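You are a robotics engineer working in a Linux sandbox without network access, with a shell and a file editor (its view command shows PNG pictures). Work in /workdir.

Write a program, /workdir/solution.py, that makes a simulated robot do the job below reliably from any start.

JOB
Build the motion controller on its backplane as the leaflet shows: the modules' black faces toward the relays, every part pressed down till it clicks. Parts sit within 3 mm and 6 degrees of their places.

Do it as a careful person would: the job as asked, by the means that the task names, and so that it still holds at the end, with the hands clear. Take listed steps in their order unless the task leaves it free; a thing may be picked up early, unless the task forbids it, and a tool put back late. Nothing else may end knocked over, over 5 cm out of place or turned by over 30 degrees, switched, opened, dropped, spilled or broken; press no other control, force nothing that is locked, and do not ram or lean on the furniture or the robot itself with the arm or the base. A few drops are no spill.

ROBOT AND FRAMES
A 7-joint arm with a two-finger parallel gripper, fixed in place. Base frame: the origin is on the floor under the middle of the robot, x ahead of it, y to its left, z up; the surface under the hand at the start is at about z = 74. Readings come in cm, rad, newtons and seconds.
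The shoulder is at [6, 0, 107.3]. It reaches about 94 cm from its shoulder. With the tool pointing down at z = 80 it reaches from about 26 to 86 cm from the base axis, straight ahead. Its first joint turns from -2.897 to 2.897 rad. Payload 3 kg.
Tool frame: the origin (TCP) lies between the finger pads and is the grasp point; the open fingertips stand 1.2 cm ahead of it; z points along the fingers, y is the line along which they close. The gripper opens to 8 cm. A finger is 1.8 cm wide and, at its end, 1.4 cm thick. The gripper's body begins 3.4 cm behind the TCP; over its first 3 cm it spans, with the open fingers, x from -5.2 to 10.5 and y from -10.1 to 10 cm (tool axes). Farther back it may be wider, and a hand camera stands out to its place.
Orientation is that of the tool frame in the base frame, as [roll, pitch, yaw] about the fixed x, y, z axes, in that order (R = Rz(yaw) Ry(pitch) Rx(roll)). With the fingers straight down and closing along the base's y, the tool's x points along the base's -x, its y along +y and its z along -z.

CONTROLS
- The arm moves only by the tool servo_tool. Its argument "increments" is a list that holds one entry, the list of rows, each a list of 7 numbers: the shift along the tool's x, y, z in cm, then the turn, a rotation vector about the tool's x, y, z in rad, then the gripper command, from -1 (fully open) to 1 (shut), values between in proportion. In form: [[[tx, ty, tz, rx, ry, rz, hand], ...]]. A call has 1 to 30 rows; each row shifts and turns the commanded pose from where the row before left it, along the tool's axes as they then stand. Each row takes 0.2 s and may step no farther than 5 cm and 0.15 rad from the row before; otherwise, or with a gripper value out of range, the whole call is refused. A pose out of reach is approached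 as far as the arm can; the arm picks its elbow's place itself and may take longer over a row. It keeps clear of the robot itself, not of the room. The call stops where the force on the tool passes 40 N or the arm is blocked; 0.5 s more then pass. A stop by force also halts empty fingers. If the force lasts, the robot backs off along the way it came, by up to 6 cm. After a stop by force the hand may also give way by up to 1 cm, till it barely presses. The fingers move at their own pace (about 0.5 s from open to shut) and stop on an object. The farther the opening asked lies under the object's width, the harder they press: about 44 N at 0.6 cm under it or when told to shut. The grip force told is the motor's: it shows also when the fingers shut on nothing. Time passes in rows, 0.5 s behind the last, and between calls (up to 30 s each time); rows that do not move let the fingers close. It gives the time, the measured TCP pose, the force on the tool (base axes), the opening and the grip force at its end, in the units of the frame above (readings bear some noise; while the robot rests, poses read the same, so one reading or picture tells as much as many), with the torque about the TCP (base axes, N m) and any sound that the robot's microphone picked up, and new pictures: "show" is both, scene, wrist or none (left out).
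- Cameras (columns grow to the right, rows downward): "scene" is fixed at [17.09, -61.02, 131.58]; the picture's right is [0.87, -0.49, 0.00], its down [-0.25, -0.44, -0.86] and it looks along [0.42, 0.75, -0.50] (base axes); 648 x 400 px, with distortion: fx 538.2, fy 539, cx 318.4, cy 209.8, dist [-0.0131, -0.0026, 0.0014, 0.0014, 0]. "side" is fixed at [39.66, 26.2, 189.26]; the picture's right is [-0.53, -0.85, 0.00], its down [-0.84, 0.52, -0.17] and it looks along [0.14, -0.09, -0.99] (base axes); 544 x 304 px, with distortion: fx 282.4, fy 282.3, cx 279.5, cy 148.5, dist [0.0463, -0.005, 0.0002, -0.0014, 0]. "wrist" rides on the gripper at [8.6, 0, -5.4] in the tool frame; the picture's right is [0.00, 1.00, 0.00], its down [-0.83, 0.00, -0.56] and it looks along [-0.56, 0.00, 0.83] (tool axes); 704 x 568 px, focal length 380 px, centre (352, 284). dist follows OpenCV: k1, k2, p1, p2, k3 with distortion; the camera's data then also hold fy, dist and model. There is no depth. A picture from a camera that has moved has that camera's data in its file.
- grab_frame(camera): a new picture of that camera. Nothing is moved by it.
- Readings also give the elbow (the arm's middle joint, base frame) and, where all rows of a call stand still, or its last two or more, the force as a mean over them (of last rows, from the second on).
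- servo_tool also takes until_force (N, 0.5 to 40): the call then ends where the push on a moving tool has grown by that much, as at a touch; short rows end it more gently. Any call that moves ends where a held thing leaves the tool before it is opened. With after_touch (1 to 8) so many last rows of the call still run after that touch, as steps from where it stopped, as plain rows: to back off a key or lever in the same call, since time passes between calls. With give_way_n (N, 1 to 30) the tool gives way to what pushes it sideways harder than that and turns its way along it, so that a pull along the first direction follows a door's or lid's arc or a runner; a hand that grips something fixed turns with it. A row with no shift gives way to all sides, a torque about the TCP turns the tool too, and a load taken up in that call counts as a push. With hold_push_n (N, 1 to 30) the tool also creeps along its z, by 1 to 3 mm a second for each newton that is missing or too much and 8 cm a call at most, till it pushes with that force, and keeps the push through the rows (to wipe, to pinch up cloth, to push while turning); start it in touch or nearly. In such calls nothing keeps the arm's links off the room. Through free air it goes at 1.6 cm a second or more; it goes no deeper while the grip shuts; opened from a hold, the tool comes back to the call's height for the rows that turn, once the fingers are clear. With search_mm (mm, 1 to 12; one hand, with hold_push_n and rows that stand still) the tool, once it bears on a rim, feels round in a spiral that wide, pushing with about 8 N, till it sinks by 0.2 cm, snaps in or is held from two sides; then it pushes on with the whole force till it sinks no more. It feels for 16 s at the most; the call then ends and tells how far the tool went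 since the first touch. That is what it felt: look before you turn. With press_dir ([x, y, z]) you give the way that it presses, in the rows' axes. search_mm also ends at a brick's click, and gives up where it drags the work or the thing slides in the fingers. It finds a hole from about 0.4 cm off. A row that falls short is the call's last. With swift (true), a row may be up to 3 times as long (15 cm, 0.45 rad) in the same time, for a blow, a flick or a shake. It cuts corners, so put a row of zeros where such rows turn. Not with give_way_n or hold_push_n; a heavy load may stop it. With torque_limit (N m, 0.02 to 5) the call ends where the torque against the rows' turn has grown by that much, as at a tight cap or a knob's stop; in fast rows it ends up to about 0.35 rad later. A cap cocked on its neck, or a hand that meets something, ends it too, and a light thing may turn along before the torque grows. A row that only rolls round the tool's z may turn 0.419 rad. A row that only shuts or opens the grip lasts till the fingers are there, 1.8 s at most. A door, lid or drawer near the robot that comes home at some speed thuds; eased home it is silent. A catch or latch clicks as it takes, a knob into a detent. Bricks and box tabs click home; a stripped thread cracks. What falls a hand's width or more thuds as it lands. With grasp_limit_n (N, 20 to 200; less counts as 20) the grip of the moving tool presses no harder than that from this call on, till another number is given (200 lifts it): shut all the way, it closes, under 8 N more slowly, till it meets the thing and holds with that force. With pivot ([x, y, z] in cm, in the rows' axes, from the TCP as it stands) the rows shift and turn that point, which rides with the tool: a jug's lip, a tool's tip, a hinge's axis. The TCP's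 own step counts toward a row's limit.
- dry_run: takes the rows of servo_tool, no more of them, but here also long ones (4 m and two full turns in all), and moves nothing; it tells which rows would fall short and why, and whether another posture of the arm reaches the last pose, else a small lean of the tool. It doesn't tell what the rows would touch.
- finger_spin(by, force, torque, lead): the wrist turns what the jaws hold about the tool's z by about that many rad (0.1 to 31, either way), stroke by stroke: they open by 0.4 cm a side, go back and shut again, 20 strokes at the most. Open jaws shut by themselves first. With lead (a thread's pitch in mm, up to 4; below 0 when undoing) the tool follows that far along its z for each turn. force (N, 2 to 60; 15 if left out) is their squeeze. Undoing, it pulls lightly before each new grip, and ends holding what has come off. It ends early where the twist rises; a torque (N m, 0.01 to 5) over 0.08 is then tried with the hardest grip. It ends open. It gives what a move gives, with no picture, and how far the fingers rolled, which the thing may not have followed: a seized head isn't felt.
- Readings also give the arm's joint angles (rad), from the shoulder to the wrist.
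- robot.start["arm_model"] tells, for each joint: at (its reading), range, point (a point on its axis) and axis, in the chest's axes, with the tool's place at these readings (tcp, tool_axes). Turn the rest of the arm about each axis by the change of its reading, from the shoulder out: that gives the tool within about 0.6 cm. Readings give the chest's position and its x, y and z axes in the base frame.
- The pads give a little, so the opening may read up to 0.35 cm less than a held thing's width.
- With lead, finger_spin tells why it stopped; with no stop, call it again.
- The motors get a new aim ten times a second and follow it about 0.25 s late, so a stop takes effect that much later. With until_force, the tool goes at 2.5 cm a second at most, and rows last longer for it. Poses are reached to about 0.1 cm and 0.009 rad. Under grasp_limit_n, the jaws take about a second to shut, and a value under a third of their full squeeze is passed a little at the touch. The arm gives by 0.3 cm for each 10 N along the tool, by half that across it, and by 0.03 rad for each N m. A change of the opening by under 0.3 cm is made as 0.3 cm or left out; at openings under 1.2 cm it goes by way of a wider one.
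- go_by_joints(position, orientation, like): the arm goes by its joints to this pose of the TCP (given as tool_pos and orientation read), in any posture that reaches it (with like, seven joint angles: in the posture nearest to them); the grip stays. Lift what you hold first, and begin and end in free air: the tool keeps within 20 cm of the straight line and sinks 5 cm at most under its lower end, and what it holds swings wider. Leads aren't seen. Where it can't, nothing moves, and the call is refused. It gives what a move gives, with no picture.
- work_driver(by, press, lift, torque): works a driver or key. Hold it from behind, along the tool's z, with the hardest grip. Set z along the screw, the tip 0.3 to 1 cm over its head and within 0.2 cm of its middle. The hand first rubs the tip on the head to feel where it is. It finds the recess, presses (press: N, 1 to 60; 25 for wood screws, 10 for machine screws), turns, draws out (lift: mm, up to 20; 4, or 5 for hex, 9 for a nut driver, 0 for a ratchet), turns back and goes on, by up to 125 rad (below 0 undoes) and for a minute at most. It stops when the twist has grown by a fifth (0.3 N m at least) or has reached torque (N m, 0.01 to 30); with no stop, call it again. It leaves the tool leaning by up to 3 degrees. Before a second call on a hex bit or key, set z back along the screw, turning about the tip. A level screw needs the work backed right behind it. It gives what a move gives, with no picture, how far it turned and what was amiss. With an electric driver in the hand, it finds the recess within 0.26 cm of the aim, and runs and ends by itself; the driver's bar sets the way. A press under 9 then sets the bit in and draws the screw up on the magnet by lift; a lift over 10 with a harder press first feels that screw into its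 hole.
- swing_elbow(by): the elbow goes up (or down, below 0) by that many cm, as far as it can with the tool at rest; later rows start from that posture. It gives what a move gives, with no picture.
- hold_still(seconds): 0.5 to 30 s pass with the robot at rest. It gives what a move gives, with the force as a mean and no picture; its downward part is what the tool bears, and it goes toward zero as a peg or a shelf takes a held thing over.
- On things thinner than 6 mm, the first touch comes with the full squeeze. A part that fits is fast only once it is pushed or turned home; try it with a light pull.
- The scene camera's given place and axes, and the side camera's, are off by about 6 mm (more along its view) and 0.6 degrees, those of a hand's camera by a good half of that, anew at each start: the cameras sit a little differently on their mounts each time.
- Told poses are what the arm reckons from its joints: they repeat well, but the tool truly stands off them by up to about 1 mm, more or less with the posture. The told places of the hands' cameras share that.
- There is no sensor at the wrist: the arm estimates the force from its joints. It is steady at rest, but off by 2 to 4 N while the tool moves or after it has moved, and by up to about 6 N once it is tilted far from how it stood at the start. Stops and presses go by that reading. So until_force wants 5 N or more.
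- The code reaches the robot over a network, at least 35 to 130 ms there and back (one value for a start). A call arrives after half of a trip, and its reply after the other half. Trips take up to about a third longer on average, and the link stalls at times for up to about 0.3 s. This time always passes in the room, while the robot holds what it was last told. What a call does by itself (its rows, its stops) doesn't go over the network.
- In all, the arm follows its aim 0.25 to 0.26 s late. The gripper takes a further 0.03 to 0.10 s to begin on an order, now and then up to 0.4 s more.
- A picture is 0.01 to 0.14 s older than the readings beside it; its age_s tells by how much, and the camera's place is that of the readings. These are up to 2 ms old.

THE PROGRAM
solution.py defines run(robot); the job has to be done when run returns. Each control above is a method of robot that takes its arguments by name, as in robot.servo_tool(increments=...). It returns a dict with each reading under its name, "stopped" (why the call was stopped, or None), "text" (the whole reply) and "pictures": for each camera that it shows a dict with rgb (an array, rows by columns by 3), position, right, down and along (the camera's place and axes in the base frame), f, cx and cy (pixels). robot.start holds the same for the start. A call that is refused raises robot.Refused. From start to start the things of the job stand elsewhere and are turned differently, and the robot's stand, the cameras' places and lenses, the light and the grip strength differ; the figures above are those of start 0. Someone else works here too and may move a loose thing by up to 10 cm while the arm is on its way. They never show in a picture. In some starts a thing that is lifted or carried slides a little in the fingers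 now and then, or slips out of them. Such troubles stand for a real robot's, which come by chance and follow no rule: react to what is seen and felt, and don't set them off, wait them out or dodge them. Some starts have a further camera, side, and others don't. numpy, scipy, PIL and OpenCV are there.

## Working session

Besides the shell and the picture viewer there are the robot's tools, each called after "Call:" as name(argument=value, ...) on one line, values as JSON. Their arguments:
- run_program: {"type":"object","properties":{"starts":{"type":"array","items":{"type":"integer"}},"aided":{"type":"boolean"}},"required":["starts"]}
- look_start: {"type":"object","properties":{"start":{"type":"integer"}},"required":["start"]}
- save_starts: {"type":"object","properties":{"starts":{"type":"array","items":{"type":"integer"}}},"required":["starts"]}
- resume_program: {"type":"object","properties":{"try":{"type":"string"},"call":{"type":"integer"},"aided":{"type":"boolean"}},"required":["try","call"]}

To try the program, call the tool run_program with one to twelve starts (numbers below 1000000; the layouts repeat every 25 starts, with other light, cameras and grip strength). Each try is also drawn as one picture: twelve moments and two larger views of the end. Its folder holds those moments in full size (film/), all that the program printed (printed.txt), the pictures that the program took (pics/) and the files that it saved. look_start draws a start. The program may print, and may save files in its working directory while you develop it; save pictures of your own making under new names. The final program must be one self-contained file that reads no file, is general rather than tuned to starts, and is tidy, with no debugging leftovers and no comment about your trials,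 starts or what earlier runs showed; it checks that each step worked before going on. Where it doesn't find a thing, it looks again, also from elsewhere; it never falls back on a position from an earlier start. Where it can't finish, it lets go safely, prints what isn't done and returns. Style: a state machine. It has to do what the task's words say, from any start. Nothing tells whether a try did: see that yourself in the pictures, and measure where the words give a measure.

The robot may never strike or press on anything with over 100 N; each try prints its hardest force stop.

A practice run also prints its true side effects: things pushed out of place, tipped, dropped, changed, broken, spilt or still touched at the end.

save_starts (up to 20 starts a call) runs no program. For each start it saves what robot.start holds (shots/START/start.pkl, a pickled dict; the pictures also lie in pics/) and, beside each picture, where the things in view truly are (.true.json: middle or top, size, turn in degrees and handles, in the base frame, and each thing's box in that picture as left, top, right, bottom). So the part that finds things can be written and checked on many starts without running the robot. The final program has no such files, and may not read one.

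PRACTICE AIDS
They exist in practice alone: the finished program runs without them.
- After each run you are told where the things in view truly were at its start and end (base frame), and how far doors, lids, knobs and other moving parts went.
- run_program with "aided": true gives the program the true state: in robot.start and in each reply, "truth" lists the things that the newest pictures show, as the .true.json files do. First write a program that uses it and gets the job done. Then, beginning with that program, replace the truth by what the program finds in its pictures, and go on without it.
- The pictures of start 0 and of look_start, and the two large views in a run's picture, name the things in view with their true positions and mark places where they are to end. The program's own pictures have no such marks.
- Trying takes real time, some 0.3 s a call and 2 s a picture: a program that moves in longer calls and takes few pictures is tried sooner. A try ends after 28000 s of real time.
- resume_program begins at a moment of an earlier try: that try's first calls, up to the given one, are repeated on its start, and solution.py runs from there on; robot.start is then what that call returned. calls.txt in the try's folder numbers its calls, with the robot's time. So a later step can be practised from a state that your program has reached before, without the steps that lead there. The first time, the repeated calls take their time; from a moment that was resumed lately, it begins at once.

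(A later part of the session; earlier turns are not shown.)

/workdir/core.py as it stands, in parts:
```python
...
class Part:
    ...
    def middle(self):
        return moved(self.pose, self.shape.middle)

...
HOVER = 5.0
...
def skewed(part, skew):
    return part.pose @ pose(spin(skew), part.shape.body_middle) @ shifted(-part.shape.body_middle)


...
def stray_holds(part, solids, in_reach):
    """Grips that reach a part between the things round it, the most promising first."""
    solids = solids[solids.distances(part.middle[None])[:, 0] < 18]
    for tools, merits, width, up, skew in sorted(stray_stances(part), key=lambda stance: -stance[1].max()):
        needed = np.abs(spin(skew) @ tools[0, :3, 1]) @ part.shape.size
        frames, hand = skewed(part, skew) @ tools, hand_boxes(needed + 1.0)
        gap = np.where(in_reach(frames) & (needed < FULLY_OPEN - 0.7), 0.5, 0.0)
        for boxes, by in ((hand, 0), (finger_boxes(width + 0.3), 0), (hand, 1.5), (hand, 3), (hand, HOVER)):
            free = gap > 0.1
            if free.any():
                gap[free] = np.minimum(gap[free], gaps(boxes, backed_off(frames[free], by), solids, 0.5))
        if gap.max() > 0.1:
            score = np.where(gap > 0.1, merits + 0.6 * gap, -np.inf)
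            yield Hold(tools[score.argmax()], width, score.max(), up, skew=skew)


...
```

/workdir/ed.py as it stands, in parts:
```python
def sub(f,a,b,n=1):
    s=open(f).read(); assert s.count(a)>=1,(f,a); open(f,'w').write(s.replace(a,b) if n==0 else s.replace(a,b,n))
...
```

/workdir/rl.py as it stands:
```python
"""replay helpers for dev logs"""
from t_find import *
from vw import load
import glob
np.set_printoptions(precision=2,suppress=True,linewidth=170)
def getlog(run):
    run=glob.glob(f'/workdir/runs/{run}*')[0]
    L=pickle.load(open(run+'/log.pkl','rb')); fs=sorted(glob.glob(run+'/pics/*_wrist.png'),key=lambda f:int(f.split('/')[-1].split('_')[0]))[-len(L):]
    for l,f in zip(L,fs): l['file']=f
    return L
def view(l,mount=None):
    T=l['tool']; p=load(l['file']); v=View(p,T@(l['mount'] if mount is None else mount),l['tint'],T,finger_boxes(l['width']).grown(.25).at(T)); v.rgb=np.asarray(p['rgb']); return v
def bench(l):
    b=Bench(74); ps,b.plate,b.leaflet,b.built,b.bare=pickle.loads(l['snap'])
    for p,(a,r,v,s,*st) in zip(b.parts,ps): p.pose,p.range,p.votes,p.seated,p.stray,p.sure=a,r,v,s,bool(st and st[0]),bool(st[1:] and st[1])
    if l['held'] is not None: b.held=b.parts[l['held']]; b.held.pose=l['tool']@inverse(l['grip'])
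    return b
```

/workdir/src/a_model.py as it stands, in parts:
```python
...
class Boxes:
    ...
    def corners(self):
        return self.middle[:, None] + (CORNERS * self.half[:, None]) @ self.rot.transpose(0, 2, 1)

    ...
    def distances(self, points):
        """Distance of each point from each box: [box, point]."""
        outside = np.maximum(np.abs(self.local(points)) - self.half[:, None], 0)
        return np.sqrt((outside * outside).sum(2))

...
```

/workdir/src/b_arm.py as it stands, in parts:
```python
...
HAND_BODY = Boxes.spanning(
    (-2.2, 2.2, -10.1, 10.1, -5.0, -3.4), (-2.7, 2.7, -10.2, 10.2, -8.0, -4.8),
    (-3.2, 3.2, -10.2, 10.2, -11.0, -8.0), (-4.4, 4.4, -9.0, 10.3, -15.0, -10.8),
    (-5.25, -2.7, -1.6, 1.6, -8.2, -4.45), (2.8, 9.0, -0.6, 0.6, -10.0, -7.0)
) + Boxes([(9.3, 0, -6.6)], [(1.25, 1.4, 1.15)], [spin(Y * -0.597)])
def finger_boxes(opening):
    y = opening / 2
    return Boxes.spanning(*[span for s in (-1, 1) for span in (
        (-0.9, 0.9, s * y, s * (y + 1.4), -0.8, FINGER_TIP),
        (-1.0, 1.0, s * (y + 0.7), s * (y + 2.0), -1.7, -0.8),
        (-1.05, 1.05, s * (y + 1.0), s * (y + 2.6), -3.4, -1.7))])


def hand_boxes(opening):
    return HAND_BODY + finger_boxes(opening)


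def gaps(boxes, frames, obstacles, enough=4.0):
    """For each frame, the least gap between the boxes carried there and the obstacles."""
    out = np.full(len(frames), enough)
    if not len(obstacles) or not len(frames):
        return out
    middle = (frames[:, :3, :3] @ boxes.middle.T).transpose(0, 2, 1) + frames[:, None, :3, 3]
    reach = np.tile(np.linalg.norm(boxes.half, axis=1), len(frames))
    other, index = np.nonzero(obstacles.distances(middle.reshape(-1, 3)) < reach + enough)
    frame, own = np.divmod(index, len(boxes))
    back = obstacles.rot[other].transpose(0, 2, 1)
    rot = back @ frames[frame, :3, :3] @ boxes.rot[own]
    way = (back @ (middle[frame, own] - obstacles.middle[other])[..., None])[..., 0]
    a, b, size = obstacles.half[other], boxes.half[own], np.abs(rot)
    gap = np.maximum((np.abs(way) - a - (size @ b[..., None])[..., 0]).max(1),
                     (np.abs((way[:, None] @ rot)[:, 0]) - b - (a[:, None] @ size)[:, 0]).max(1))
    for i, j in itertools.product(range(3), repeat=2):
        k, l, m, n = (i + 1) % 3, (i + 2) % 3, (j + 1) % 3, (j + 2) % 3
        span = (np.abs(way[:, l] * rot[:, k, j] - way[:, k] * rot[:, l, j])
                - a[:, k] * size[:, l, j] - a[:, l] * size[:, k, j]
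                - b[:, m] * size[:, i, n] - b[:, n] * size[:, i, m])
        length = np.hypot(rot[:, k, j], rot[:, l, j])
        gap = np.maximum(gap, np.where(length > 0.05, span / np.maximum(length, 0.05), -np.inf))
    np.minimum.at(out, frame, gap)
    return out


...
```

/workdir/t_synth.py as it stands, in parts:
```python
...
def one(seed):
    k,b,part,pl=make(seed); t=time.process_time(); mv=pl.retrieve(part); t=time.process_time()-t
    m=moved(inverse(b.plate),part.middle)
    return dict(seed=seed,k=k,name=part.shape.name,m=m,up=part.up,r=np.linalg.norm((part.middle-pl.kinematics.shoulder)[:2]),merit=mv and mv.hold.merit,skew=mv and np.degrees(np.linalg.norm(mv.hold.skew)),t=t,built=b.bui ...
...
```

```bash
cd /workdir; sed -n 310,345p src/d_plan.py; echo -------; cat src/e_machine.py
```

```text
        if not len(tools):
            continue
        forward = tools[:, :3, 3] @ np.cross(across, up) * np.sign(tilt)
        firm = merits > 0.6 * merits.max()
        for index in {merits.argmax(), np.where(firm, forward, -np.inf).argmax()}:
            merit = merits[index] - 0.25 * abs(tilt) - 0.2 * abs(across[2])
            holds += [Hold(tools[index], width, merit - 1.5 * abs(skew), up, skew=skew * up)
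                      for skew in np.array([0, -12, 12, -24, 24]) * DEG]
    return holds


def stray_stances(part):
    """Ways to set the hand on a part in any pose: (tool poses over its body, their merits, width, up, skew).

    The jaws may stand askew, turned about the upright and about a level axis.
    """
    shape, sky, spread = part.shape, part.pose[2, :3], np.linspace(-1, 1, 7)
    for across, tilt in itertools.product(AXES, np.arange(-50, 51, 5) * DEG):
        slope, level = math.asin(np.clip(across @ sky, -1, 1)), np.cross(sky, across)
        middle, size = shape.gripped(across)
        width = np.abs(across) @ size
        if abs(slope) > 55 * DEG:
            continue
        level /= np.linalg.norm(level)
        ahead = spin(across * tilt) @ np.cross(level, across)
        grid = patch(*[0 if closing else spread for closing in across])
        tools = np.tile(pose(np.column_stack([np.cross(across, ahead), across, ahead])), (len(grid), 1, 1))
        tools[:, :3, 3] = middle + grid * (size / 2 + 0.15) - PAD[:, 2].mean() * ahead
        tools, merits = firm_holds(shape, tools)
        up = AXES[(AXES @ ahead).argmin()]
        merits += np.minimum(clear_of_table(shape.resting(up, 0.0, (0, 0), 0.0) @ tools, width) + 0.3, 0)
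        rolls = np.arange(-0.5, 0.51, 0.1)
        rolls = rolls[(rolls > min(slope, 0) - 0.33) & (rolls < max(slope, 0) + 0.33)]
        for roll, yaw in itertools.product(rolls, np.arange(-42, 43, 7) * DEG) if len(tools) else ():
            awkward = 1.2 * math.hypot(roll, yaw) + 0.6 * abs(roll - slope) + 0.2 * abs(tilt)
            yield tools, merits - awkward, width, up, (roll * level + yaw * sky).round(6)
-------


# ---------------------------------------------------------------------------- the state machine

TABLE_HEIGHT = 74.0
PARTS_PER_PICTURE = 3
# Views of the backplane from all sides: the point looked at, the heading on the plate, the tilt, the distance.
STATIONS = [((0, 0, 3), 90, 0, 28), ((-3, 1, 4), 15, -5, 27), ((0, 2, 4), -90, 22, 26), ((3, 1, 4), 165, -5, 27)]
TABLE_PLACES = [(0, 14), (-22, 16), (-45, 18), (-42, -8), (-20, -20), (-18, 0), (18, 0), (20, -20), (42, -8),
                (45, 18), (22, 16)]


class State(enum.Enum):
    FIND_PLATE = enum.auto()
    SURVEY = enum.auto()
    INSPECT = enum.auto()
    CHOOSE = enum.auto()
    EXAMINE = enum.auto()
    APPROACH = enum.auto()
    GRASP = enum.auto()
    SET_DOWN = enum.auto()
    ALIGN = enum.auto()
    PRESS = enum.auto()
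    VERIFY = enum.auto()
    RECOVER = enum.auto()
    SEARCH_NEAR = enum.auto()
    SEARCH_PLATE = enum.auto()
    SEARCH_TABLE = enum.auto()
    GIVE_UP = enum.auto()
    DONE = enum.auto()


class Builder:
    """Each state is the method of its name; it does one step and returns the next state."""

    MOST_MOVES, MOST_SEARCHES = 40, 3

    def __init__(self, robot):
        self.robot, self.arm = robot, Arm(robot)
        self.bench, self.kinematics = Bench(TABLE_HEIGHT), Kinematics(robot.start)
        self.planner = Planner(self.arm, self.kinematics, self.bench)
        self.mount = inverse(self.arm.pose) @ told_camera(robot.start["pictures"]["wrist"])
        self.tint = None
        self.views, self.references = [], []
        self.move, self.felt_again = None, False
        self.moves = self.searches = 0
        self.trouble = ""

    def run(self):
        state = State.FIND_PLATE
        while state is not State.DONE:
            state = self.step(state)

    def step(self, state):
        try:
            return getattr(self, state.name.lower())()
        except self.robot.Refused as refusal:
            return State.DONE if state is State.GIVE_UP else self.fail(f"the robot refused a call ({refusal})")

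    def fail(self, trouble):
        self.trouble = trouble
        return State.GIVE_UP

    # ------------------------------------------------------------------ moving

    def holding(self):
        return abs(self.arm.width - self.move.width) < 0.35

    def carry(self, goal):
        """Takes the held part round everything to the goal, or to as little above it as is clear."""
        if abs(self.arm.joints[4]) > 2.2:
            self.unwind()
        way = self.planner.route(goal, 0.0, self.move.part.shape.hull.at(inverse(self.move.hold.tool)))
        return way is not None and self.arm.follow(way, 3.2) and self.holding()

    def travel(self, goal, opening=FULLY_OPEN):
        """Takes the empty hand round everything to the goal, feeling its way down for the last part."""
        arm = self.arm
        if abs(arm.joints[2]) > 1.5 or abs(arm.joints[4]) > 2.2:
            self.unwind()
        way = self.planner.route(goal, opening, Boxes())
        if way is None or (apart(arm.pose, way[0])[0] > 0.3 and not arm.follow(way[:1], 3.2)):
            return False
        arm.want_opening(opening)
        arrived = arm.follow(way, 3.2)
        if self.kinematics.elbow_drift(arm.joints, arm.pose) > 8:
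            arm.change_posture(self.robot.swing_elbow, by=40)
        return arrived and (apart(arm.pose, goal)[0] < 0.5 or arm.creep(goal, 9))

    def unwind(self):
        """Turns a flipped wrist or shoulder back, higher than the leaflet stands."""
        start, height = self.robot.start, self.bench.floor + 35
        self.rise(max(height - self.arm.pose[2, 3], 0.0))
        self.arm.change_posture(self.robot.go_by_joints, position=[*start["tool_pos"][:2], float(height)],
                                orientation=start["orientation"], like=start["joint angles"])

    def rise(self, by):
        return self.arm.follow([raised(self.arm.pose, by)], 1.5)

    def let_go(self, where, play):
        part, self.bench.held = self.bench.held, None
        part.put_at(where)
        part.missed = []
        self.arm.open_to(min(self.move.width + play, FULLY_OPEN))

    # ------------------------------------------------------------------ looking

    def view_of(self, picture):
        tool = self.arm.pose
        return View(picture, tool @ self.mount, self.tint, tool, finger_boxes(self.arm.width).grown(0.25).at(tool))

    def picture(self):
        return self.view_of(self.robot.grab_frame(camera="wrist")["pictures"]["wrist"])

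    def bearing(self, point):
        way = point - self.kinematics.shoulder
        return math.atan2(way[1], way[0])

    def look_at(self, target, turn, tilt, distance):
        """A list of one view of the target, from about the wished side; empty if none can be had."""
        for tool in self.planner.viewpoints(target, self.mount, self.bearing(target) + turn, tilt, distance)[:3]:
            if self.travel(tool):
                return [self.picture()]
        return []

    def scan(self, target, turn, tilt, distance):
        """Looks at a place and brings the parts on the table up to date."""
        views = self.look_at(target, turn, tilt, distance)
        for view in views:
            self.bench.observe(view)
        return views

    def scan_plate(self):
        views, plate = [], self.bench.plate
        for point, heading, tilt, distance in STATIONS:
            target = moved(plate, point)
            turn = math.atan2(plate[1, 0], plate[0, 0]) + heading * DEG - self.bearing(target)
            views += self.scan(target, turn, tilt * DEG, distance)
        return views

    def clues(self, views, part):
        scenery = self.bench.scenery(part)
        return [Clues(view, scenery, self.references) for view in views]

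    def locate(self, part, place, clues):
        """Looks at a place from three sides; if the part is there, in whatever pose, it is noted as stray."""
        side = 0.7 * (self.searches + len(part.missed))
        views = [view for turn in (-1.6, 0.4, 2.4)
                 for view in self.look_at(place, side + turn, 0.0, 14 + max(part.shape.size))]
        frame, merit, share = search_pose(clues + self.clues(views, part), part.shape, place, self.bench.solids(part))
        found = merit > 0.6 - 0.15 * self.searches and share > 0.65 - 0.07 * self.searches
        if found:
            part.put_at(frame, stray=True)
        return found

    def find_strays(self, least):
        """Looks closer wherever the views of this search show something that may be a missing part."""
        for part in self.bench.missing:
            clues = self.clues(self.views, part)
            for votes, place in likely_places(clues, part.shape, self.bench.grid(0.6), 0.6)[:2 + self.searches]:
                if votes > least and self.locate(part, place, clues):
                    break

    # ------------------------------------------------------------------ states: getting to know the bench

    def find_plate(self):
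        """Finds the backplane in the first pictures, else by looking round, and the leaflet behind it."""
        bench, shoulder = self.bench, self.kinematics.shoulder
        views = [self.view_of(picture) if name == "wrist" else View(picture, told_camera(picture))
                 for name, picture in self.robot.start["pictures"].items()]
        for bearing in np.array([0, 45, -45, 90, -90, 135, -135]) * DEG:
            guess = plate_guesses(views, bench.floor, shoulder + 15 * X, 80, 1.0)[0][1]
            for view in self.look_at(moved(guess, 4 * Y), 0.0, 0.0, 45):
                views.append(view)
                _, guess = max((plate_guesses([view], floor, guess[:3, 3], 9, 0.4)[0]
                                for floor in bench.floor + np.arange(-4, 5, 2)), key=lambda g: g[0])
                plate, share = fit_plate(view, guess)
                if share > 0.75:
                    bench.plate, self.views, self.tint = plate, [view], view.tint
                    bench.leaflet = find_leaflet(views, plate)[0]
                    return State.SURVEY
            views += self.look_at(np.array([*(shoulder + 55 * spin(Z * bearing) @ X)[:2], bench.floor]), 0.0, 0.0, 50)
        return self.fail("the backplane was not found")

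    def survey(self):
        """Looks the table over, and calibrates the hand camera on the backplane."""
        bench = self.bench
        shots = [(x, y, 0, 0, 37) for x, y in ((-32, 12), (-30, -14), (0, -17), (30, -14), (32, 12))]
        shots += [(6, 0, -90, 0, 21), (0, 0, -170, 45, 21), (0, 0, 0, -10, 21), (-6, 0, 90, 0, 21), (0, 4, 0, 50, 22)]
        for x, y, turn, tilt, distance in shots:
            self.views += self.look_at(moved(bench.plate, [x, y, 0]), turn * DEG, tilt * DEG, distance)
        for offset in 0.6 * np.array([0 * X, X, -X, Y, -Y]):
            plate, mount, share = calibrate(self.views, shifted(self.views[0].tool[:3, :3] @ offset) @ bench.plate,
                                            shifted(offset) @ self.mount)
            if share > 0.85:
                break
        else:
            return self.fail("the backplane could not be measured")
        bench.plate, self.mount = plate, mount
        for view in self.views:
            view.frame = view.tool @ self.mount
        bench.leaflet = find_leaflet(self.views, bench.plate)[0]
        while self.views:
            bench.observe(self.views.pop(0))
        return State.INSPECT

    def inspect(self):
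        """Before and after each picture of the leaflet: looks the backplane over, and keeps the views."""
        bench, views = self.bench, self.scan_plate()
        if bench.built == len(bench.steps):
            amiss = [part.shape.name for part in bench.parts if bench.doubts(part, views)]
            print("Not seen in its seat: " + ", ".join(amiss) if amiss else "All parts are in their seats.")
            return State.DONE
        self.references = [] if bench.missing else [Clues(view, bench.scenery()) for view in views]
        return State.CHOOSE

    # ------------------------------------------------------------------ states: moving a part

    def choose(self):
        """Plans the next grip."""
        bench = self.bench
        if bench.missing:
            return State.SEARCH_NEAR
        shape = bench.steps[bench.built][0]
        self.moves, self.searches = self.moves + 1, 0
        if self.moves > self.MOST_MOVES:
            return self.fail(f"the {shape.name} did not go in")
        self.move = self.planner.next_move()
        if self.move is None:
            self.moves += 3
            for part in [p for p in bench.loose if p.shape is shape or p.stray]:
                if not self.locate(part, part.middle, []):
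                    part.lose()
            return State.CHOOSE
        return State.APPROACH if self.move.part.sure else State.EXAMINE

    def examine(self):
        """Finds out just how a part rests; one that keeps being missed is left as a stray."""
        part = self.move.part
        if self.locate(part, part.middle, []) and len(part.missed) < 3:
            part.settle(self.bench.floor)
        part.sure = True
        return State.CHOOSE

    def approach(self):
        """Brings the open hand over the part, and makes sure that the plan still fits."""
        move, part = self.move, self.move.part
        if not self.travel(backed_off(move.grip_pose, HOVER), move.opening):
            part.missed.append(move.grip_pose)
            return State.RECOVER
        if part.stray:
            return State.GRASP
        before, planned = part.pose, move.grip_pose
        if part not in self.bench.observe(self.picture()):
            if part.pose is not None:
                part.lose()
            part.missed.append(planned)
            return State.CHOOSE
        distance, angle = apart(before, part.pose)
        fits = part.sure and distance < 1.5 and angle < 0.3
        return State.GRASP if fits and self.planner.ranked(part, [move.hold], self.bench.obstacles(part)) else State.CHOOSE

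    def grasp(self):
        """Goes down, shuts the fingers and checks their width; a stray part may be caught by its corners."""
        arm, move = self.arm, self.move
        goal = move.grip_pose
        arm.follow([backed_off(goal, HOVER)], 0.7)
        if arm.creep(goal, 9) or apart(arm.pose, goal)[0] < 0.3:
            arm.settle_at(goal)
            arm.shut()
            if move.part.stray and move.hold.skew.any() and move.width < arm.width < move.opening - 0.7:
                move.width = arm.width
            if self.holding():
                self.bench.held, arm.clicks = move.part, 0
                if move.hold.seat is None:
                    return State.SET_DOWN
                return State.PRESS if in_place(move.part.pose, move.target) else State.ALIGN
            arm.open_to(move.opening)
        move.part.missed.append(goal)
        return State.RECOVER

    def set_down(self):
        """Carries the part to its free spot and lets go once it touches the table."""
        arm, move = self.arm, self.move
        goal = move.target @ move.hold.put
        if not self.carry(goal):
            return State.RECOVER
        spare = lowest(hand_boxes(arm.width), goal) - self.bench.floor - 0.1
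        for force in (5, 8):
            if arm.creep(raised(goal, -np.clip(spare, 0.1, 1.0)), force, 0.3) or arm.pose[2, 3] < goal[2, 3] + 0.3:
                break
        if not self.holding():
            return State.RECOVER
        self.let_go(move.target, 2.4)
        move.part.sure = not move.hold.skew.any()
        return State.CHOOSE

    def align(self):
        """Carries the part to just above its seat."""
        goal = self.move.target @ self.move.hold.tool
        if not self.carry(goal):
            return State.RECOVER
        above = raised(goal, self.move.part.shape.plug + 0.6)
        if self.arm.creep(above, 7):
            self.arm.settle_at(above)
        return State.PRESS if self.holding() else State.RECOVER

    def press(self):
        """Feels the part into its seat and presses till it clicks; without a click it has to stand a light pull."""
        arm, goal = self.arm, self.move.target @ self.move.hold.tool
        arm.creep(raised(goal, -0.1), 7, 0.2)
        for feel in ({"search_mm": 3}, {}, {"search_mm": 5}, {}):
            if not arm.clicks and self.holding() and (feel or arm.pose[2, 3] < goal[2, 3] + 0.35):
                arm.press_down(30, **feel)
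        self.ease_off()
        if not arm.clicks and not (self.holding() and self.withstands_pull()):
            return State.RECOVER
        self.let_go(self.move.target, RELEASE_PLAY)
        return State.VERIFY

    def ease_off(self):
        """Takes the push off the arm, which gives like a spring."""
        if self.arm.push > 8:
            self.rise(ARM_GIVE * (self.arm.push - 4))

    def withstands_pull(self):
        """Pulls lightly; a part that stays is pressed down again."""
        arm, start, rest = self.arm, self.arm.pose[2, 3], min(self.arm.push, 0.0)
        for _ in range(12):
            self.rise(0.1)
            if arm.pose[2, 3] > start + 0.4 or not self.holding():
                return False
            if arm.push < rest - 6:
                break
        arm.press_down(25)
        self.ease_off()
        return True

    def verify(self):
        """Looks whether the part sits in its seat; in doubt it is taken and pressed once more."""
        bench, part = self.bench, self.move.part
        self.rise(HOVER)
        view, solids = self.picture(), bench.solids(part)
        seen = right_way_round(part.shape, part.pose, [view], solids, 0.1)
        if apart(seen, part.pose)[1] > 1:
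            part.put_at(seen, stray=True)
            return State.CHOOSE
        if not self.felt_again and bench.doubts(part, [view]):
            part.stray = self.felt_again = True
            return State.CHOOSE
        part.seated, self.felt_again, self.moves = True, False, 0
        bench.built += 1
        bench.observe(view)
        return State.INSPECT if bench.built % PARTS_PER_PICTURE == 0 or not bench.loose + bench.missing else State.CHOOSE

    def recover(self):
        """After a stop, a miss or a slip: gets clear, and finds out where the part is now."""
        bench, move, part = self.bench, self.move, self.move.part
        if bench.held and not self.holding():
            self.let_go(self.arm.pose @ inverse(move.hold.tool), 2.4)
            part.lose()
        self.arm.follow([backed_off(self.arm.pose, 3.0)], 1.5)
        if bench.held:
            part.pose = self.arm.pose @ inverse(move.hold.tool)
            self.moves += 1
            move.target = self.planner.spot(move, self.planner.step_of(part))
            if move.target is None or self.moves > self.MOST_MOVES:
                return self.fail(f"found no place for the {part.shape.name}")
            return State.SET_DOWN
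        if part.stray:
            part.lose()
        elif part.pose is not None:
            part.range, part.sure = math.inf, False
            self.scan(part.middle, 0.8 * self.moves, 10 * DEG, 22)
        return State.CHOOSE

    # ------------------------------------------------------------------ states: finding a part again

    def search_near(self):
        """Looks for the missing parts where they were last."""
        self.views = []
        for turn, part in itertools.product((0, 1.4), self.bench.missing):
            if part.pose is None and part.last_place is not None:
                place = np.array([*part.last_place[:2], self.bench.floor + 1])
                self.views += self.scan(place, turn + 0.7 * self.searches, 12 * DEG, 32)
        return State.SEARCH_PLATE if self.bench.missing else State.CHOOSE

    def search_plate(self):
        """Looks for them on the backplane and against other things."""
        self.views += self.scan_plate()
        self.find_strays(1.0)
        return State.SEARCH_TABLE if self.bench.missing else State.CHOOSE

    def search_table(self):
        """Looks for them all over the table."""
        bench = self.bench
        for x, y in TABLE_PLACES:
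            if bench.missing:
                self.views += self.scan(moved(bench.plate, [x, y, 0]), 0.5 - 1.7 * self.searches, 12 * DEG,
                                        34 - 4 * self.searches)
        self.find_strays(0.0)
        self.searches += 1
        if bench.missing and self.searches == self.MOST_SEARCHES:
            return self.fail("not found: " + ", ".join(p.shape.name for p in bench.missing))
        return State.CHOOSE

    def give_up(self):
        """Puts down what is held, draws the hand back and tells what is left."""
        bench, arm = self.bench, self.arm
        print(f"Not done, since {self.trouble}. Still to be put in:",
              ", ".join(shape.name for shape, _ in bench.steps[bench.built:]))
        if bench.held:
            places = bench.spots()
            places = places[bench.obstacles().distances(places).min(0) > 8]
            for place in sorted(places, key=lambda p: np.linalg.norm(p - arm.pose[:3, 3]))[:1]:
                self.carry(pose(arm.pose[:3, :3], place + 10 * Z))
            arm.creep(raised(arm.pose, bench.floor - arm.pose[2, 3]), 6)
            self.let_go(arm.pose @ inverse(self.move.hold.tool), 2.4)
        self.rise(8.0)
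        return State.DONE


def run(robot):
    Builder(robot).run()
```

```bash
cd /workdir; cat t_synth.py; echo ------; cat t_far.py; echo -----; cat build.py; echo ----; cat an.sh; cat ed.py
```

```text
"""synthetic strays near the backplane: how often does a move exist?  t_synth.py N"""
from rl import *
import sys,time,core
from multiprocessing import Pool
cv2.setNumThreads(1)
def benches():
    out={}
    for d in sorted(glob.glob('runs/01[02568]*')):
        try: L=getlog(d.split('/')[-1])
        except Exception: continue
        k=int(d.split('start')[1])%25
        ls=[l for l in L if l['state'] not in('FIND_PLATE','SURVEY')]
        if ls and k not in out: out[k]=ls[min(6,len(ls)-1)]['snap']
    return out
def make(seed):
    rng=np.random.default_rng(seed); k=sorted(BN)[seed%len(BN)]; b=bench(dict(snap=BN[k],held=None))
    step=int(rng.integers(3,17)); b.built=step
    for i,p in enumerate(b.parts):
        p.stray=False; p.sure=True
        if i<step: p.seated=True; p.pose=b.seat(i)
        elif p.pose is None: p.pose=p.shape.resting(X,0,(0,-80),b.floor)
    part=b.parts[step]; sh=part.shape; seat=b.steps[step][1][:3,3]
    relief=sum((bx for bx,_ in PLATE_LOOKS[:2]),Boxes()).at(b.plate)+Boxes.spanning(block(400,400,b.floor-1,b.floor))
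    tall=sum((p.hull for p in b.parts if p is not part),LEAFLET_BOXES.at(b.leaflet))
    while True:
        xy=seat[:2]+rng.normal(0,4.5,2); up=[X,X,X,Y,Y,Z,-Z][rng.integers(7)]
        f=sh.resting(up,rng.uniform(0,7),moved(b.plate,[*xy,0]),b.floor)
        col=np.array([raised(f,h) for h in np.arange(0,3,.05)])
        f=col[(gaps(sh.hull,col,relief)>-.01).argmax()]
        if gaps(sh.hull,f[None],tall)[0]>0.02: break
    part.put_at(f,True)
    return k,b,part,Planner(None,Kinematics(pickle.load(open(f'shots/{k}/start.pkl','rb'))),b)
def one(seed):
    k,b,part,pl=make(seed); t=time.process_time(); mv=pl.retrieve(part); t=time.process_time()-t
    m=moved(inverse(b.plate),part.middle)
    return dict(seed=seed,k=k,name=part.shape.name,m=m,up=part.up,r=np.linalg.norm((part.middle-pl.kinematics.shoulder)[:2]),merit=mv and mv.hold.merit,skew=mv and np.degrees(np.linalg.norm(mv.hold.skew)),t=t,built=b.built)
import os
BN=pickle.load(open('/tmp/bn.pkl','rb')) if os.path.exists('/tmp/bn.pkl') else benches()
pickle.dump(BN,open('/tmp/bn.pkl','wb'))
if __name__=='__main__':
    seeds=range(int(sys.argv[1])) if len(sys.argv)==2 else map(int,sys.argv[1:])
    with Pool(2) as P: R=P.map(one,seeds,4)
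    for r in R:
        if r['merit'] is None or r['merit']<.15: print(r['seed'],'L%d'%r['k'],r['name'][:12],r['built'],r['m'].round(1),r['up'].astype(int),'r%.0f'%r['r'],'NONE' if r['merit'] is None else '%.2f skew %.0f'%(r['merit'],r['skew']))
    print(len(BN),'layouts; none',sum(r['merit'] is None for r in R),'weak',sum(r['merit'] is not None and r['merit']<.15 for r in R),'of',len(R),'time %.1f max %.1f'%(np.mean([r['t'] for r in R]),max(r['t'] for r in R)))
------
"""parts of the real layouts that lie far out, near in or by the leaflet, with random headings: is there a move?"""
from t_synth import *
def cases():
    out=[]
    for k in sorted(BN):
        b=bench(dict(snap=BN[k],held=None)); S=pickle.load(open(f'shots/{k}/start.pkl','rb')); sh=Kinematics(S).shoulder
        for i,p in enumerate(b.parts):
            if p.pose is None or p.seated: continue
            r=np.linalg.norm((p.middle-sh)[:2]); lf=LEAFLET_BOXES.at(b.leaflet).distances(p.middle[None]).min()
            if r>78 or r<29 or (lf<7 and r>70): out.append((k,i,r,lf))
    return out
def make2(k,i,yaw,flip):
    b=bench(dict(snap=BN[k],held=None)); part=b.parts[i]
    step=min(j for j,(s,_) in enumerate(b.steps) if s is part.shape)
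    same=[p for p in b.parts if p.shape is part.shape]; step=step+len(same)-1
    for j,p in enumerate(b.parts):
        p.sure=True; p.stray=False
        if p.pose is None: p.pose=p.shape.resting(X,0,(0,-80),b.floor)
    b.parts[i],b.parts[step]=b.parts[step],b.parts[i]
    for j in range(step): b.parts[j].seated=True; b.parts[j].pose=b.seat(j)
    b.built=step; part.pose=part.shape.resting(X*flip,yaw,part.middle,b.floor)
    return b,part,Planner(None,Kinematics(pickle.load(open(f'shots/{k}/start.pkl','rb'))),b)
def two(a):
    k,i,r,lf=a; out=[]
    for n,yaw in enumerate(np.arange(0,180,22.5)):
        b,part,pl=make2(k,i,yaw*DEG+.1*k,(-1)**n); t=time.process_time()
        mv=pl.advance(part,b.built) or pl.shift(part); tag='.'
        if not mv:
            part.stray=True; mv=pl.retrieve(part); tag='X' if not mv else '(%.1f/%.0f)'%(mv.hold.merit,np.degrees(np.linalg.norm(mv.hold.skew)))
        out.append(tag)
    return 'L%d %s r%.0f lf%.0f '%(k,part.shape.name[:10],r,lf),''.join(out)
if __name__=='__main__':
    C=cases(); print(len(C),'parts')
    with Pool(2) as P:
        for a,t in P.imap(two,C):
            if t.strip('.'): print(a,t,flush=True)
-----
import sys,glob
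src=''.join(open(f).read() for f in sorted(glob.glob('/workdir/src/[a-e]_*.py')))
open('/workdir/core.py','w').write(src)
if len(sys.argv)>1 and sys.argv[1]=='core': sys.exit()
for name in sys.argv[1:]: src+='\n\n'+open(f'/workdir/src/{name}.py').read()
open('/workdir/solution.py','w').write(src)
----
#!/bin/bash
# anomalies of a dev run: an.sh RUN [maxlines]
for d in runs/$1*; do [ -f $d/dev.txt ] && { cp $d/printed.txt $d/said.txt; mv $d/dev.txt $d/printed.txt; }
echo "== ${d#runs/} $(tail -1 $d/printed.txt) moves $(grep -c MOVE $d/printed.txt) $(grep -hv '^All parts' $d/said.txt 2>/dev/null | tail -3)"; grep "FLY failed\|-> RECOVER\|-> SEARCH_[PT]\|Error\|passed its limit\|blocked\|DOUBT\|PULL\|UNWIND\|SHORT\|STRAY\|APPROACH -> CHOOSE\|CHOOSE -> CHOOSE" $d/printed.txt | grep -v "FLY failed carry.* w 0\.[0-9]*$" | sed "s/  */ /g; s/; the commanded.*//; s/stopped in row//; s/(the readings.*//; s/the force on the tool//; s/ ([0-9.]*s)//; s/terminal block/term/" | cut -c1-${W:-150} | head -${2:-10}; done
def sub(f,a,b,n=1):
    s=open(f).read(); assert s.count(a)>=1,(f,a); open(f,'w').write(s.replace(a,b) if n==0 else s.replace(a,b,n))
def cut(f,a,b,new):
    """replace from marker a up to (not incl.) marker b"""
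    s=open(f).read(); i=s.index(a); j=s.index(b,i+1) if b else len(s); open(f,'w').write(s[:i]+new+s[j:])
A,B,C,D,E,V=['/workdir/src/'+n+'.py' for n in ('a_model','b_arm','c_vision','d_plan','e_machine','dev')]
```

```bash
cd /workdir; export OMP_NUM_THREADS=1 OPENBLAS_NUM_THREADS=1; cp -r src /tmp/src_ctx6; python3 build.py core; /usr/bin/time -v ./py t_synth.py 40 2>&1 | grep -v "^\s" ; cat > /tmp/prof.py <<'E'
from t_synth import *
import cProfile,pstats,resource
pr=cProfile.Profile(); pr.enable()
for s in range(4): print(one(s)['t'])
pr.disable(); pstats.Stats(pr).sort_stats('cumtime').print_stats(14)
print(resource.getrusage(resource.RUSAGE_SELF).ru_maxrss/1024)
E
./py /tmp/prof.py | cut -c1-150
```

```text
bash: line 176: /usr/bin/time: No such file or directory
57.50933693699999
9.44299436
3.097391039999991
18.186339931999996
         5159952 function calls (5120212 primitive calls) in 88.319 seconds

   Ordered by: cumulative time
   List reduced from 329 to 14 due to restriction <14>

   ncalls  tottime  percall  cumtime  percall filename:lineno(function)
        4    0.001    0.000   88.320   22.080 /workdir/t_synth.py:33(one)
        4    0.001    0.000   88.236   22.059 /workdir/core.py:1731(retrieve)
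      637    1.039    0.002   86.985    0.137 /workdir/core.py:1581(stray_holds)
    17725   52.149    0.003   83.406    0.005 /workdir/core.py:308(gaps)
    17785    5.332    0.000   21.970    0.001 /workdir/core.py:113(distances)
   276868   16.140    0.000   16.140    0.000 {method 'reduce' of 'numpy.ufunc' objects}
    32233    0.022    0.000    8.373    0.000 {method 'sum' of 'numpy.ndarray' objects}
    17793    8.310    0.000    8.310    0.000 /workdir/core.py:109(local)
    81833    0.037    0.000    7.616    0.000 {method 'max' of 'numpy.ndarray' objects}
    17734    1.237    0.000    1.237    0.000 {method 'nonzero' of 'numpy.ndarray' objects}


104.89453125
```

```bash
cd /workdir; export OMP_NUM_THREADS=1 OPENBLAS_NUM_THREADS=1; cat > /tmp/e1.py <<'E'
from ed import *
sub(B,'''    reach = np.tile(np.linalg.norm(boxes.half, axis=1), len(frames))
    other, index = np.nonzero(obstacles.distances(middle.reshape(-1, 3)) < reach + enough)
''','''    reach = np.tile(np.linalg.norm(boxes.half, axis=1), len(frames))
    bottom = (frames[:, 2, :3] @ boxes.corners().transpose(0, 2, 1)).min(2).T + frames[:, None, 2, 3]
    high = obstacles.corners()[..., 2].max(1)[:, None] > bottom.ravel() - enough
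    obstacles, high = obstacles[high.any(1)], high[high.any(1)]
    other, index = np.nonzero(high & (obstacles.distances(middle.reshape(-1, 3)) < reach + enough))
''')
sub(D,'''        for boxes, by in ((hand, 0), (finger_boxes(width + 0.3), 0), (hand, 1.5), (hand, 3), (hand, HOVER)):
''','''        for boxes, by in ((fingers, 0), (finger_boxes(width + 0.3), 0), (HAND_BODY, 0),
                          *((HAND_BODY + fingers, by) for by in (1.5, 3, HOVER))):
''')
sub(D,"frames, hand = skewed(part, skew) @ tools, hand_boxes(needed + 1.0)","frames, fingers = skewed(part, skew) @ tools, finger_boxes(needed + 1.0)")
E
./py /tmp/e1.py; python3 build.py core; ./py /tmp/prof.py | cut -c1-150
```

```text
13.459233266
3.718413321
1.9888079050000016
7.4662119480000015
         7450127 function calls (7401325 primitive calls) in 26.842 seconds

   Ordered by: cumulative time
   List reduced from 330 to 14 due to restriction <14>

   ncalls  tottime  percall  cumtime  percall filename:lineno(function)
        4    0.001    0.000   26.842    6.711 /workdir/t_synth.py:33(one)
        4    0.001    0.000   26.754    6.688 /workdir/core.py:1735(retrieve)
      637    0.506    0.001   25.400    0.040 /workdir/core.py:1584(stray_holds)
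    22256    8.312    0.000   21.914    0.001 /workdir/core.py:308(gaps)
    22316    2.848    0.000   10.378    0.000 /workdir/core.py:113(distances)
   402645    5.925    0.000    5.925    0.000 {method 'reduce' of 'numpy.ufunc' objects}
    36764    0.021    0.000    4.312    0.000 {method 'sum' of 'numpy.ndarray' objects}
    22324    3.264    0.000    3.264    0.000 /workdir/core.py:109(local)
   113151    0.044    0.000    1.082    0.000 {method 'max' of 'numpy.ndarray' objects}
    29654    0.086    0.000    0.914    0.000 /workdir/core.py:296(finger_boxes)
    29814    0.125    0.000    0.832    0.000 /workdir/core.py:84(spanning)
    43784    0.110    0.000    0.814    0.000 /workdir/core.py:90(__add__)


105.640625
```

```bash
cd /workdir; export OMP_NUM_THREADS=1 OPENBLAS_NUM_THREADS=1; time ./py t_synth.py 100; cat src/inj.py; cat src/dev.py
```

```text
45 L20 fuse carrier 15 [ 2.4 -4.2  1.9] [0 1 0] r52 -0.02 skew 19
54 L4 memory block 7 [-5.6  8.8  0.9] [1 0 0] r69 0.14 skew 28
55 L5 fuse carrier 16 [13.4  3.7  3.4] [0 1 0] r57 0.12 skew 42
86 L11 fuse carrier 16 [ 8.7 -1.8  1.9] [0 1 0] r48 0.11 skew 28
25 layouts; none 0 weak 4 of 100 time 2.6 max 12.7
INJECT, DROP = 0.3, 0.5
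import pickle, time as _time, traceback
np.set_printoptions(precision=2, suppress=True, linewidth=200)
LOG = []
STOP_AT = globals().get('STOP_AT', 99)
INJECT, DROP = globals().get('INJECT', 0), globals().get('DROP', 0)
_step, _picture, _send = Builder.step, Builder.picture, Arm.send
CUR = {'calls': 0, 'inj': {}}
_OUT = open('dev.txt', 'w')
def P(*a): print(*a, flush=True, file=_OUT)
def step(self, state):
    CUR['state'] = state.name; CUR['b'] = self
    if self.bench.built >= STOP_AT and state is State.CHOOSE and not self.bench.missing: return State.DONE
    t = _time.process_time()
    if state is State.APPROACH:
        m = self.move; g = m.grip_pose
        P('  MOVE', m.part.shape.name, 'SEAT' if m.hold.seat is not None else 'STRAY' if m.part.stray else 'turn' if (m.hold.up != m.part.up).any() else 'shift', m.part.middle, m.part.up, 'tilt %.0f roll %.0f skew %.0f open %.1f merit %.2f' % (np.degrees(np.arcsin(g[2, 0])), np.degrees(np.arcsin(g[2, 1])), np.degrees(np.linalg.norm(m.hold.skew)), m.opening, m.hold.merit), '->', m.target[:3, 3])
    if state in (State.ALIGN, State.SET_DOWN) and (INJECT or DROP):
        k = self.bench.built, state; rng = CUR.setdefault('rng', np.random.default_rng(int(abs(self.bench.plate[:3, 3].sum()) * 1e4)))
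        if k not in CUR['inj']:
            CUR['inj'][k] = 1; m = self.move
            if rng.random() < (INJECT if state is State.ALIGN else DROP):
                goal = m.target @ m.hold.tool; h = m.part.shape.plug + rng.uniform(1, 5)
                if state is State.ALIGN: goal = shifted([*rng.normal(0, 1.3, 2), h]) @ goal @ pose(spin(rng.normal(0, .1, 3)))
                else: h += rng.uniform(2, 7); goal = raised(goal if rng.random() < .6 else pose(self.arm.pose[:3, :3], goal[:3, 3]), h) @ pose(spin(rng.normal(0, .2, 3)))
                if self.carry(goal):
                    self.arm.open_to(min(m.hold.width + 2.4, 8)); P('  INJECT', state.name, m.part.shape.name, 'h %.1f' % h)
                return State.RECOVER
    out = _step(self, state)
    P('[%d] t=%.0f c=%d %s -> %s (%.1fs)' % (self.bench.built, self.arm.reading['time'], CUR['calls'], state.name, out.name, _time.process_time() - t))
    if state is State.SURVEY:
        P('plate', self.bench.plate[:3, 3], 'mount', self.mount[:3, 3], 'leaflet', (inverse(self.bench.plate) @ self.bench.leaflet)[:2, 3], 'missing', [p.shape.name for p in self.bench.missing])
    return out
def picture(self):
    b = self.bench
    snap = pickle.dumps(([(p.pose, p.range, p.votes, p.seated, p.stray, p.sure) for p in b.parts], b.plate, b.leaflet, b.built, b.bare))
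    v = _picture(self)
    LOG.append(dict(state=CUR['state'], tool=v.tool, width=self.arm.width, mount=self.mount, tint=v.tint, snap=snap, call=CUR['calls'], joints=self.arm.joints,
                    held=None, focus=b.parts.index(self.move.part) if self.move else None, close=CUR.get('close'),
                    target=self.move.target if self.move else None, truth=CUR.get('truth')))
    P('    pic', len(LOG) - 1, CUR['state'])
    return v
def send(self, rows, **o):
    ok = _send(self, rows, **o); r = self.reading
    if r['stopped'] or r.get('heard') or o:
        P('    c%d' % CUR['calls'], {k: v for k, v in o.items() if k != 'press_dir'}, r['tool_pos'], 'F', r['wrist_force'], 'w', r['width'], r.get('heard', ''), r.get('the tool went since the first touch', ''), (r['stopped'] or '')[:110])
    for l in r['text'].split('\n'):
        if 'out of reach' in l: P('    SHORT', l[:170], self.joints)
    return ok
def logged(name):
    f = getattr(Builder, name)
    def g(self, goal, *a):
        ok = f(self, goal, *a)
        if not ok: P('    FLY failed', name, self.arm.pose[:3, 3], goal[:3, 3], self.arm.joints, 'w', self.arm.width)
        return ok
    setattr(Builder, name, g)
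logged('carry'); logged('travel')
_unwind, _locate, _search_pose, _places, _share, _freely, _doubts, _pull = Builder.unwind, Builder.locate, search_pose, likely_places, colour_share, fit_freely, Bench.doubts, Builder.withstands_pull
def unwind(self):
    a = self.arm.joints; _unwind(self); P('    UNWIND', a, self.arm.joints)
def locate(self, *a):
    CUR['close'] = 1; out = _locate(self, *a); CUR['close'] = None; return out
def search_pose(clues, shape, place, solids):
    out = _search_pose(clues, shape, place, solids); b = CUR['b'].bench
    if out[0] is not None:
        m = moved(out[0], shape.middle); tr = [t for l in LOG[-3:] for t in l['truth'] or [] if np.allclose(t['size'], shape.size, atol=.11)]
        tr = min(tr, key=lambda t: np.linalg.norm(t['centre'] - m), default=None)
        P('    LOCATE', shape.name, CUR['state'], 'merit %.2f share %.2f' % out[1:], moved(inverse(b.plate), m), 'sky', out[0][2, :3], tr and 'err %.2f tilt %s/%.0f' % (np.linalg.norm(tr['centre'] - m), tr.get('tilt'), np.degrees(np.arccos(out[0][2, 2]))))
    return out
def likely_places(clues, shape, grid, cell):
    out = _places(clues, shape, grid, cell)
    P('    PLACES', shape.name, [(round(float(v), 1), moved(inverse(CUR['b'].bench.plate), p).round(1).tolist()) for v, p in out[:3]]); return out
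def doubts(self, part, views):
    shape, seat = part.shape, part.pose
    out = _doubts(self, part, views); s = self.solids(part)
    f, e = fit_freely(shape, seat, views, s)
    P('    SEATCHECK', 'DOUBT' if out else 'ok', shape.name, len(views), 'colour %.2f edges %.2f off %.2f' % (colour_share(views, shape, seat, s), e, np.linalg.norm(moved(f, shape.middle) - moved(seat, shape.middle))),
      'marks %.2f %.2f' % tuple(mark_contrast(views[0], shape, t, s.grown(-.1)) for t in (seat, seat @ turned(Z, math.pi))) if shape.keyed else '')
    return out
def withstands_pull(self):
    out = _pull(self); P('    PULL', out); return out
Builder.step, Builder.picture, Arm.send, Builder.unwind, Builder.locate, Bench.doubts, Builder.withstands_pull = step, picture, send, unwind, locate, doubts, withstands_pull
class Spy:
    def __init__(self, r): self.r = r; self.start = r.start; self.Refused = r.Refused
    def __getattr__(self, n):
        f = getattr(self.r, n)
        def g(**k):
            CUR['calls'] += 1; out = f(**k)
            if n == 'grab_frame': CUR['truth'] = out.get('truth')
            return out
        return g
_run = run
def run(robot):
    import sys
    t = _time.time()
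    try: _run(Spy(robot))
    except Exception: traceback.print_exc(file=sys.stdout)
    pickle.dump(LOG, open('log.pkl', 'wb'))
    b = CUR['b']
    import resource; P('RESULT built', b.bench.built, b.trouble, 'sim %.0f real %.0f MB %d' % (b.arm.reading['time'], _time.time() - t, resource.getrusage(0).ru_maxrss // 1024))
real	2m14.019s
user	4m17.464s
sys	0m0.899s
```

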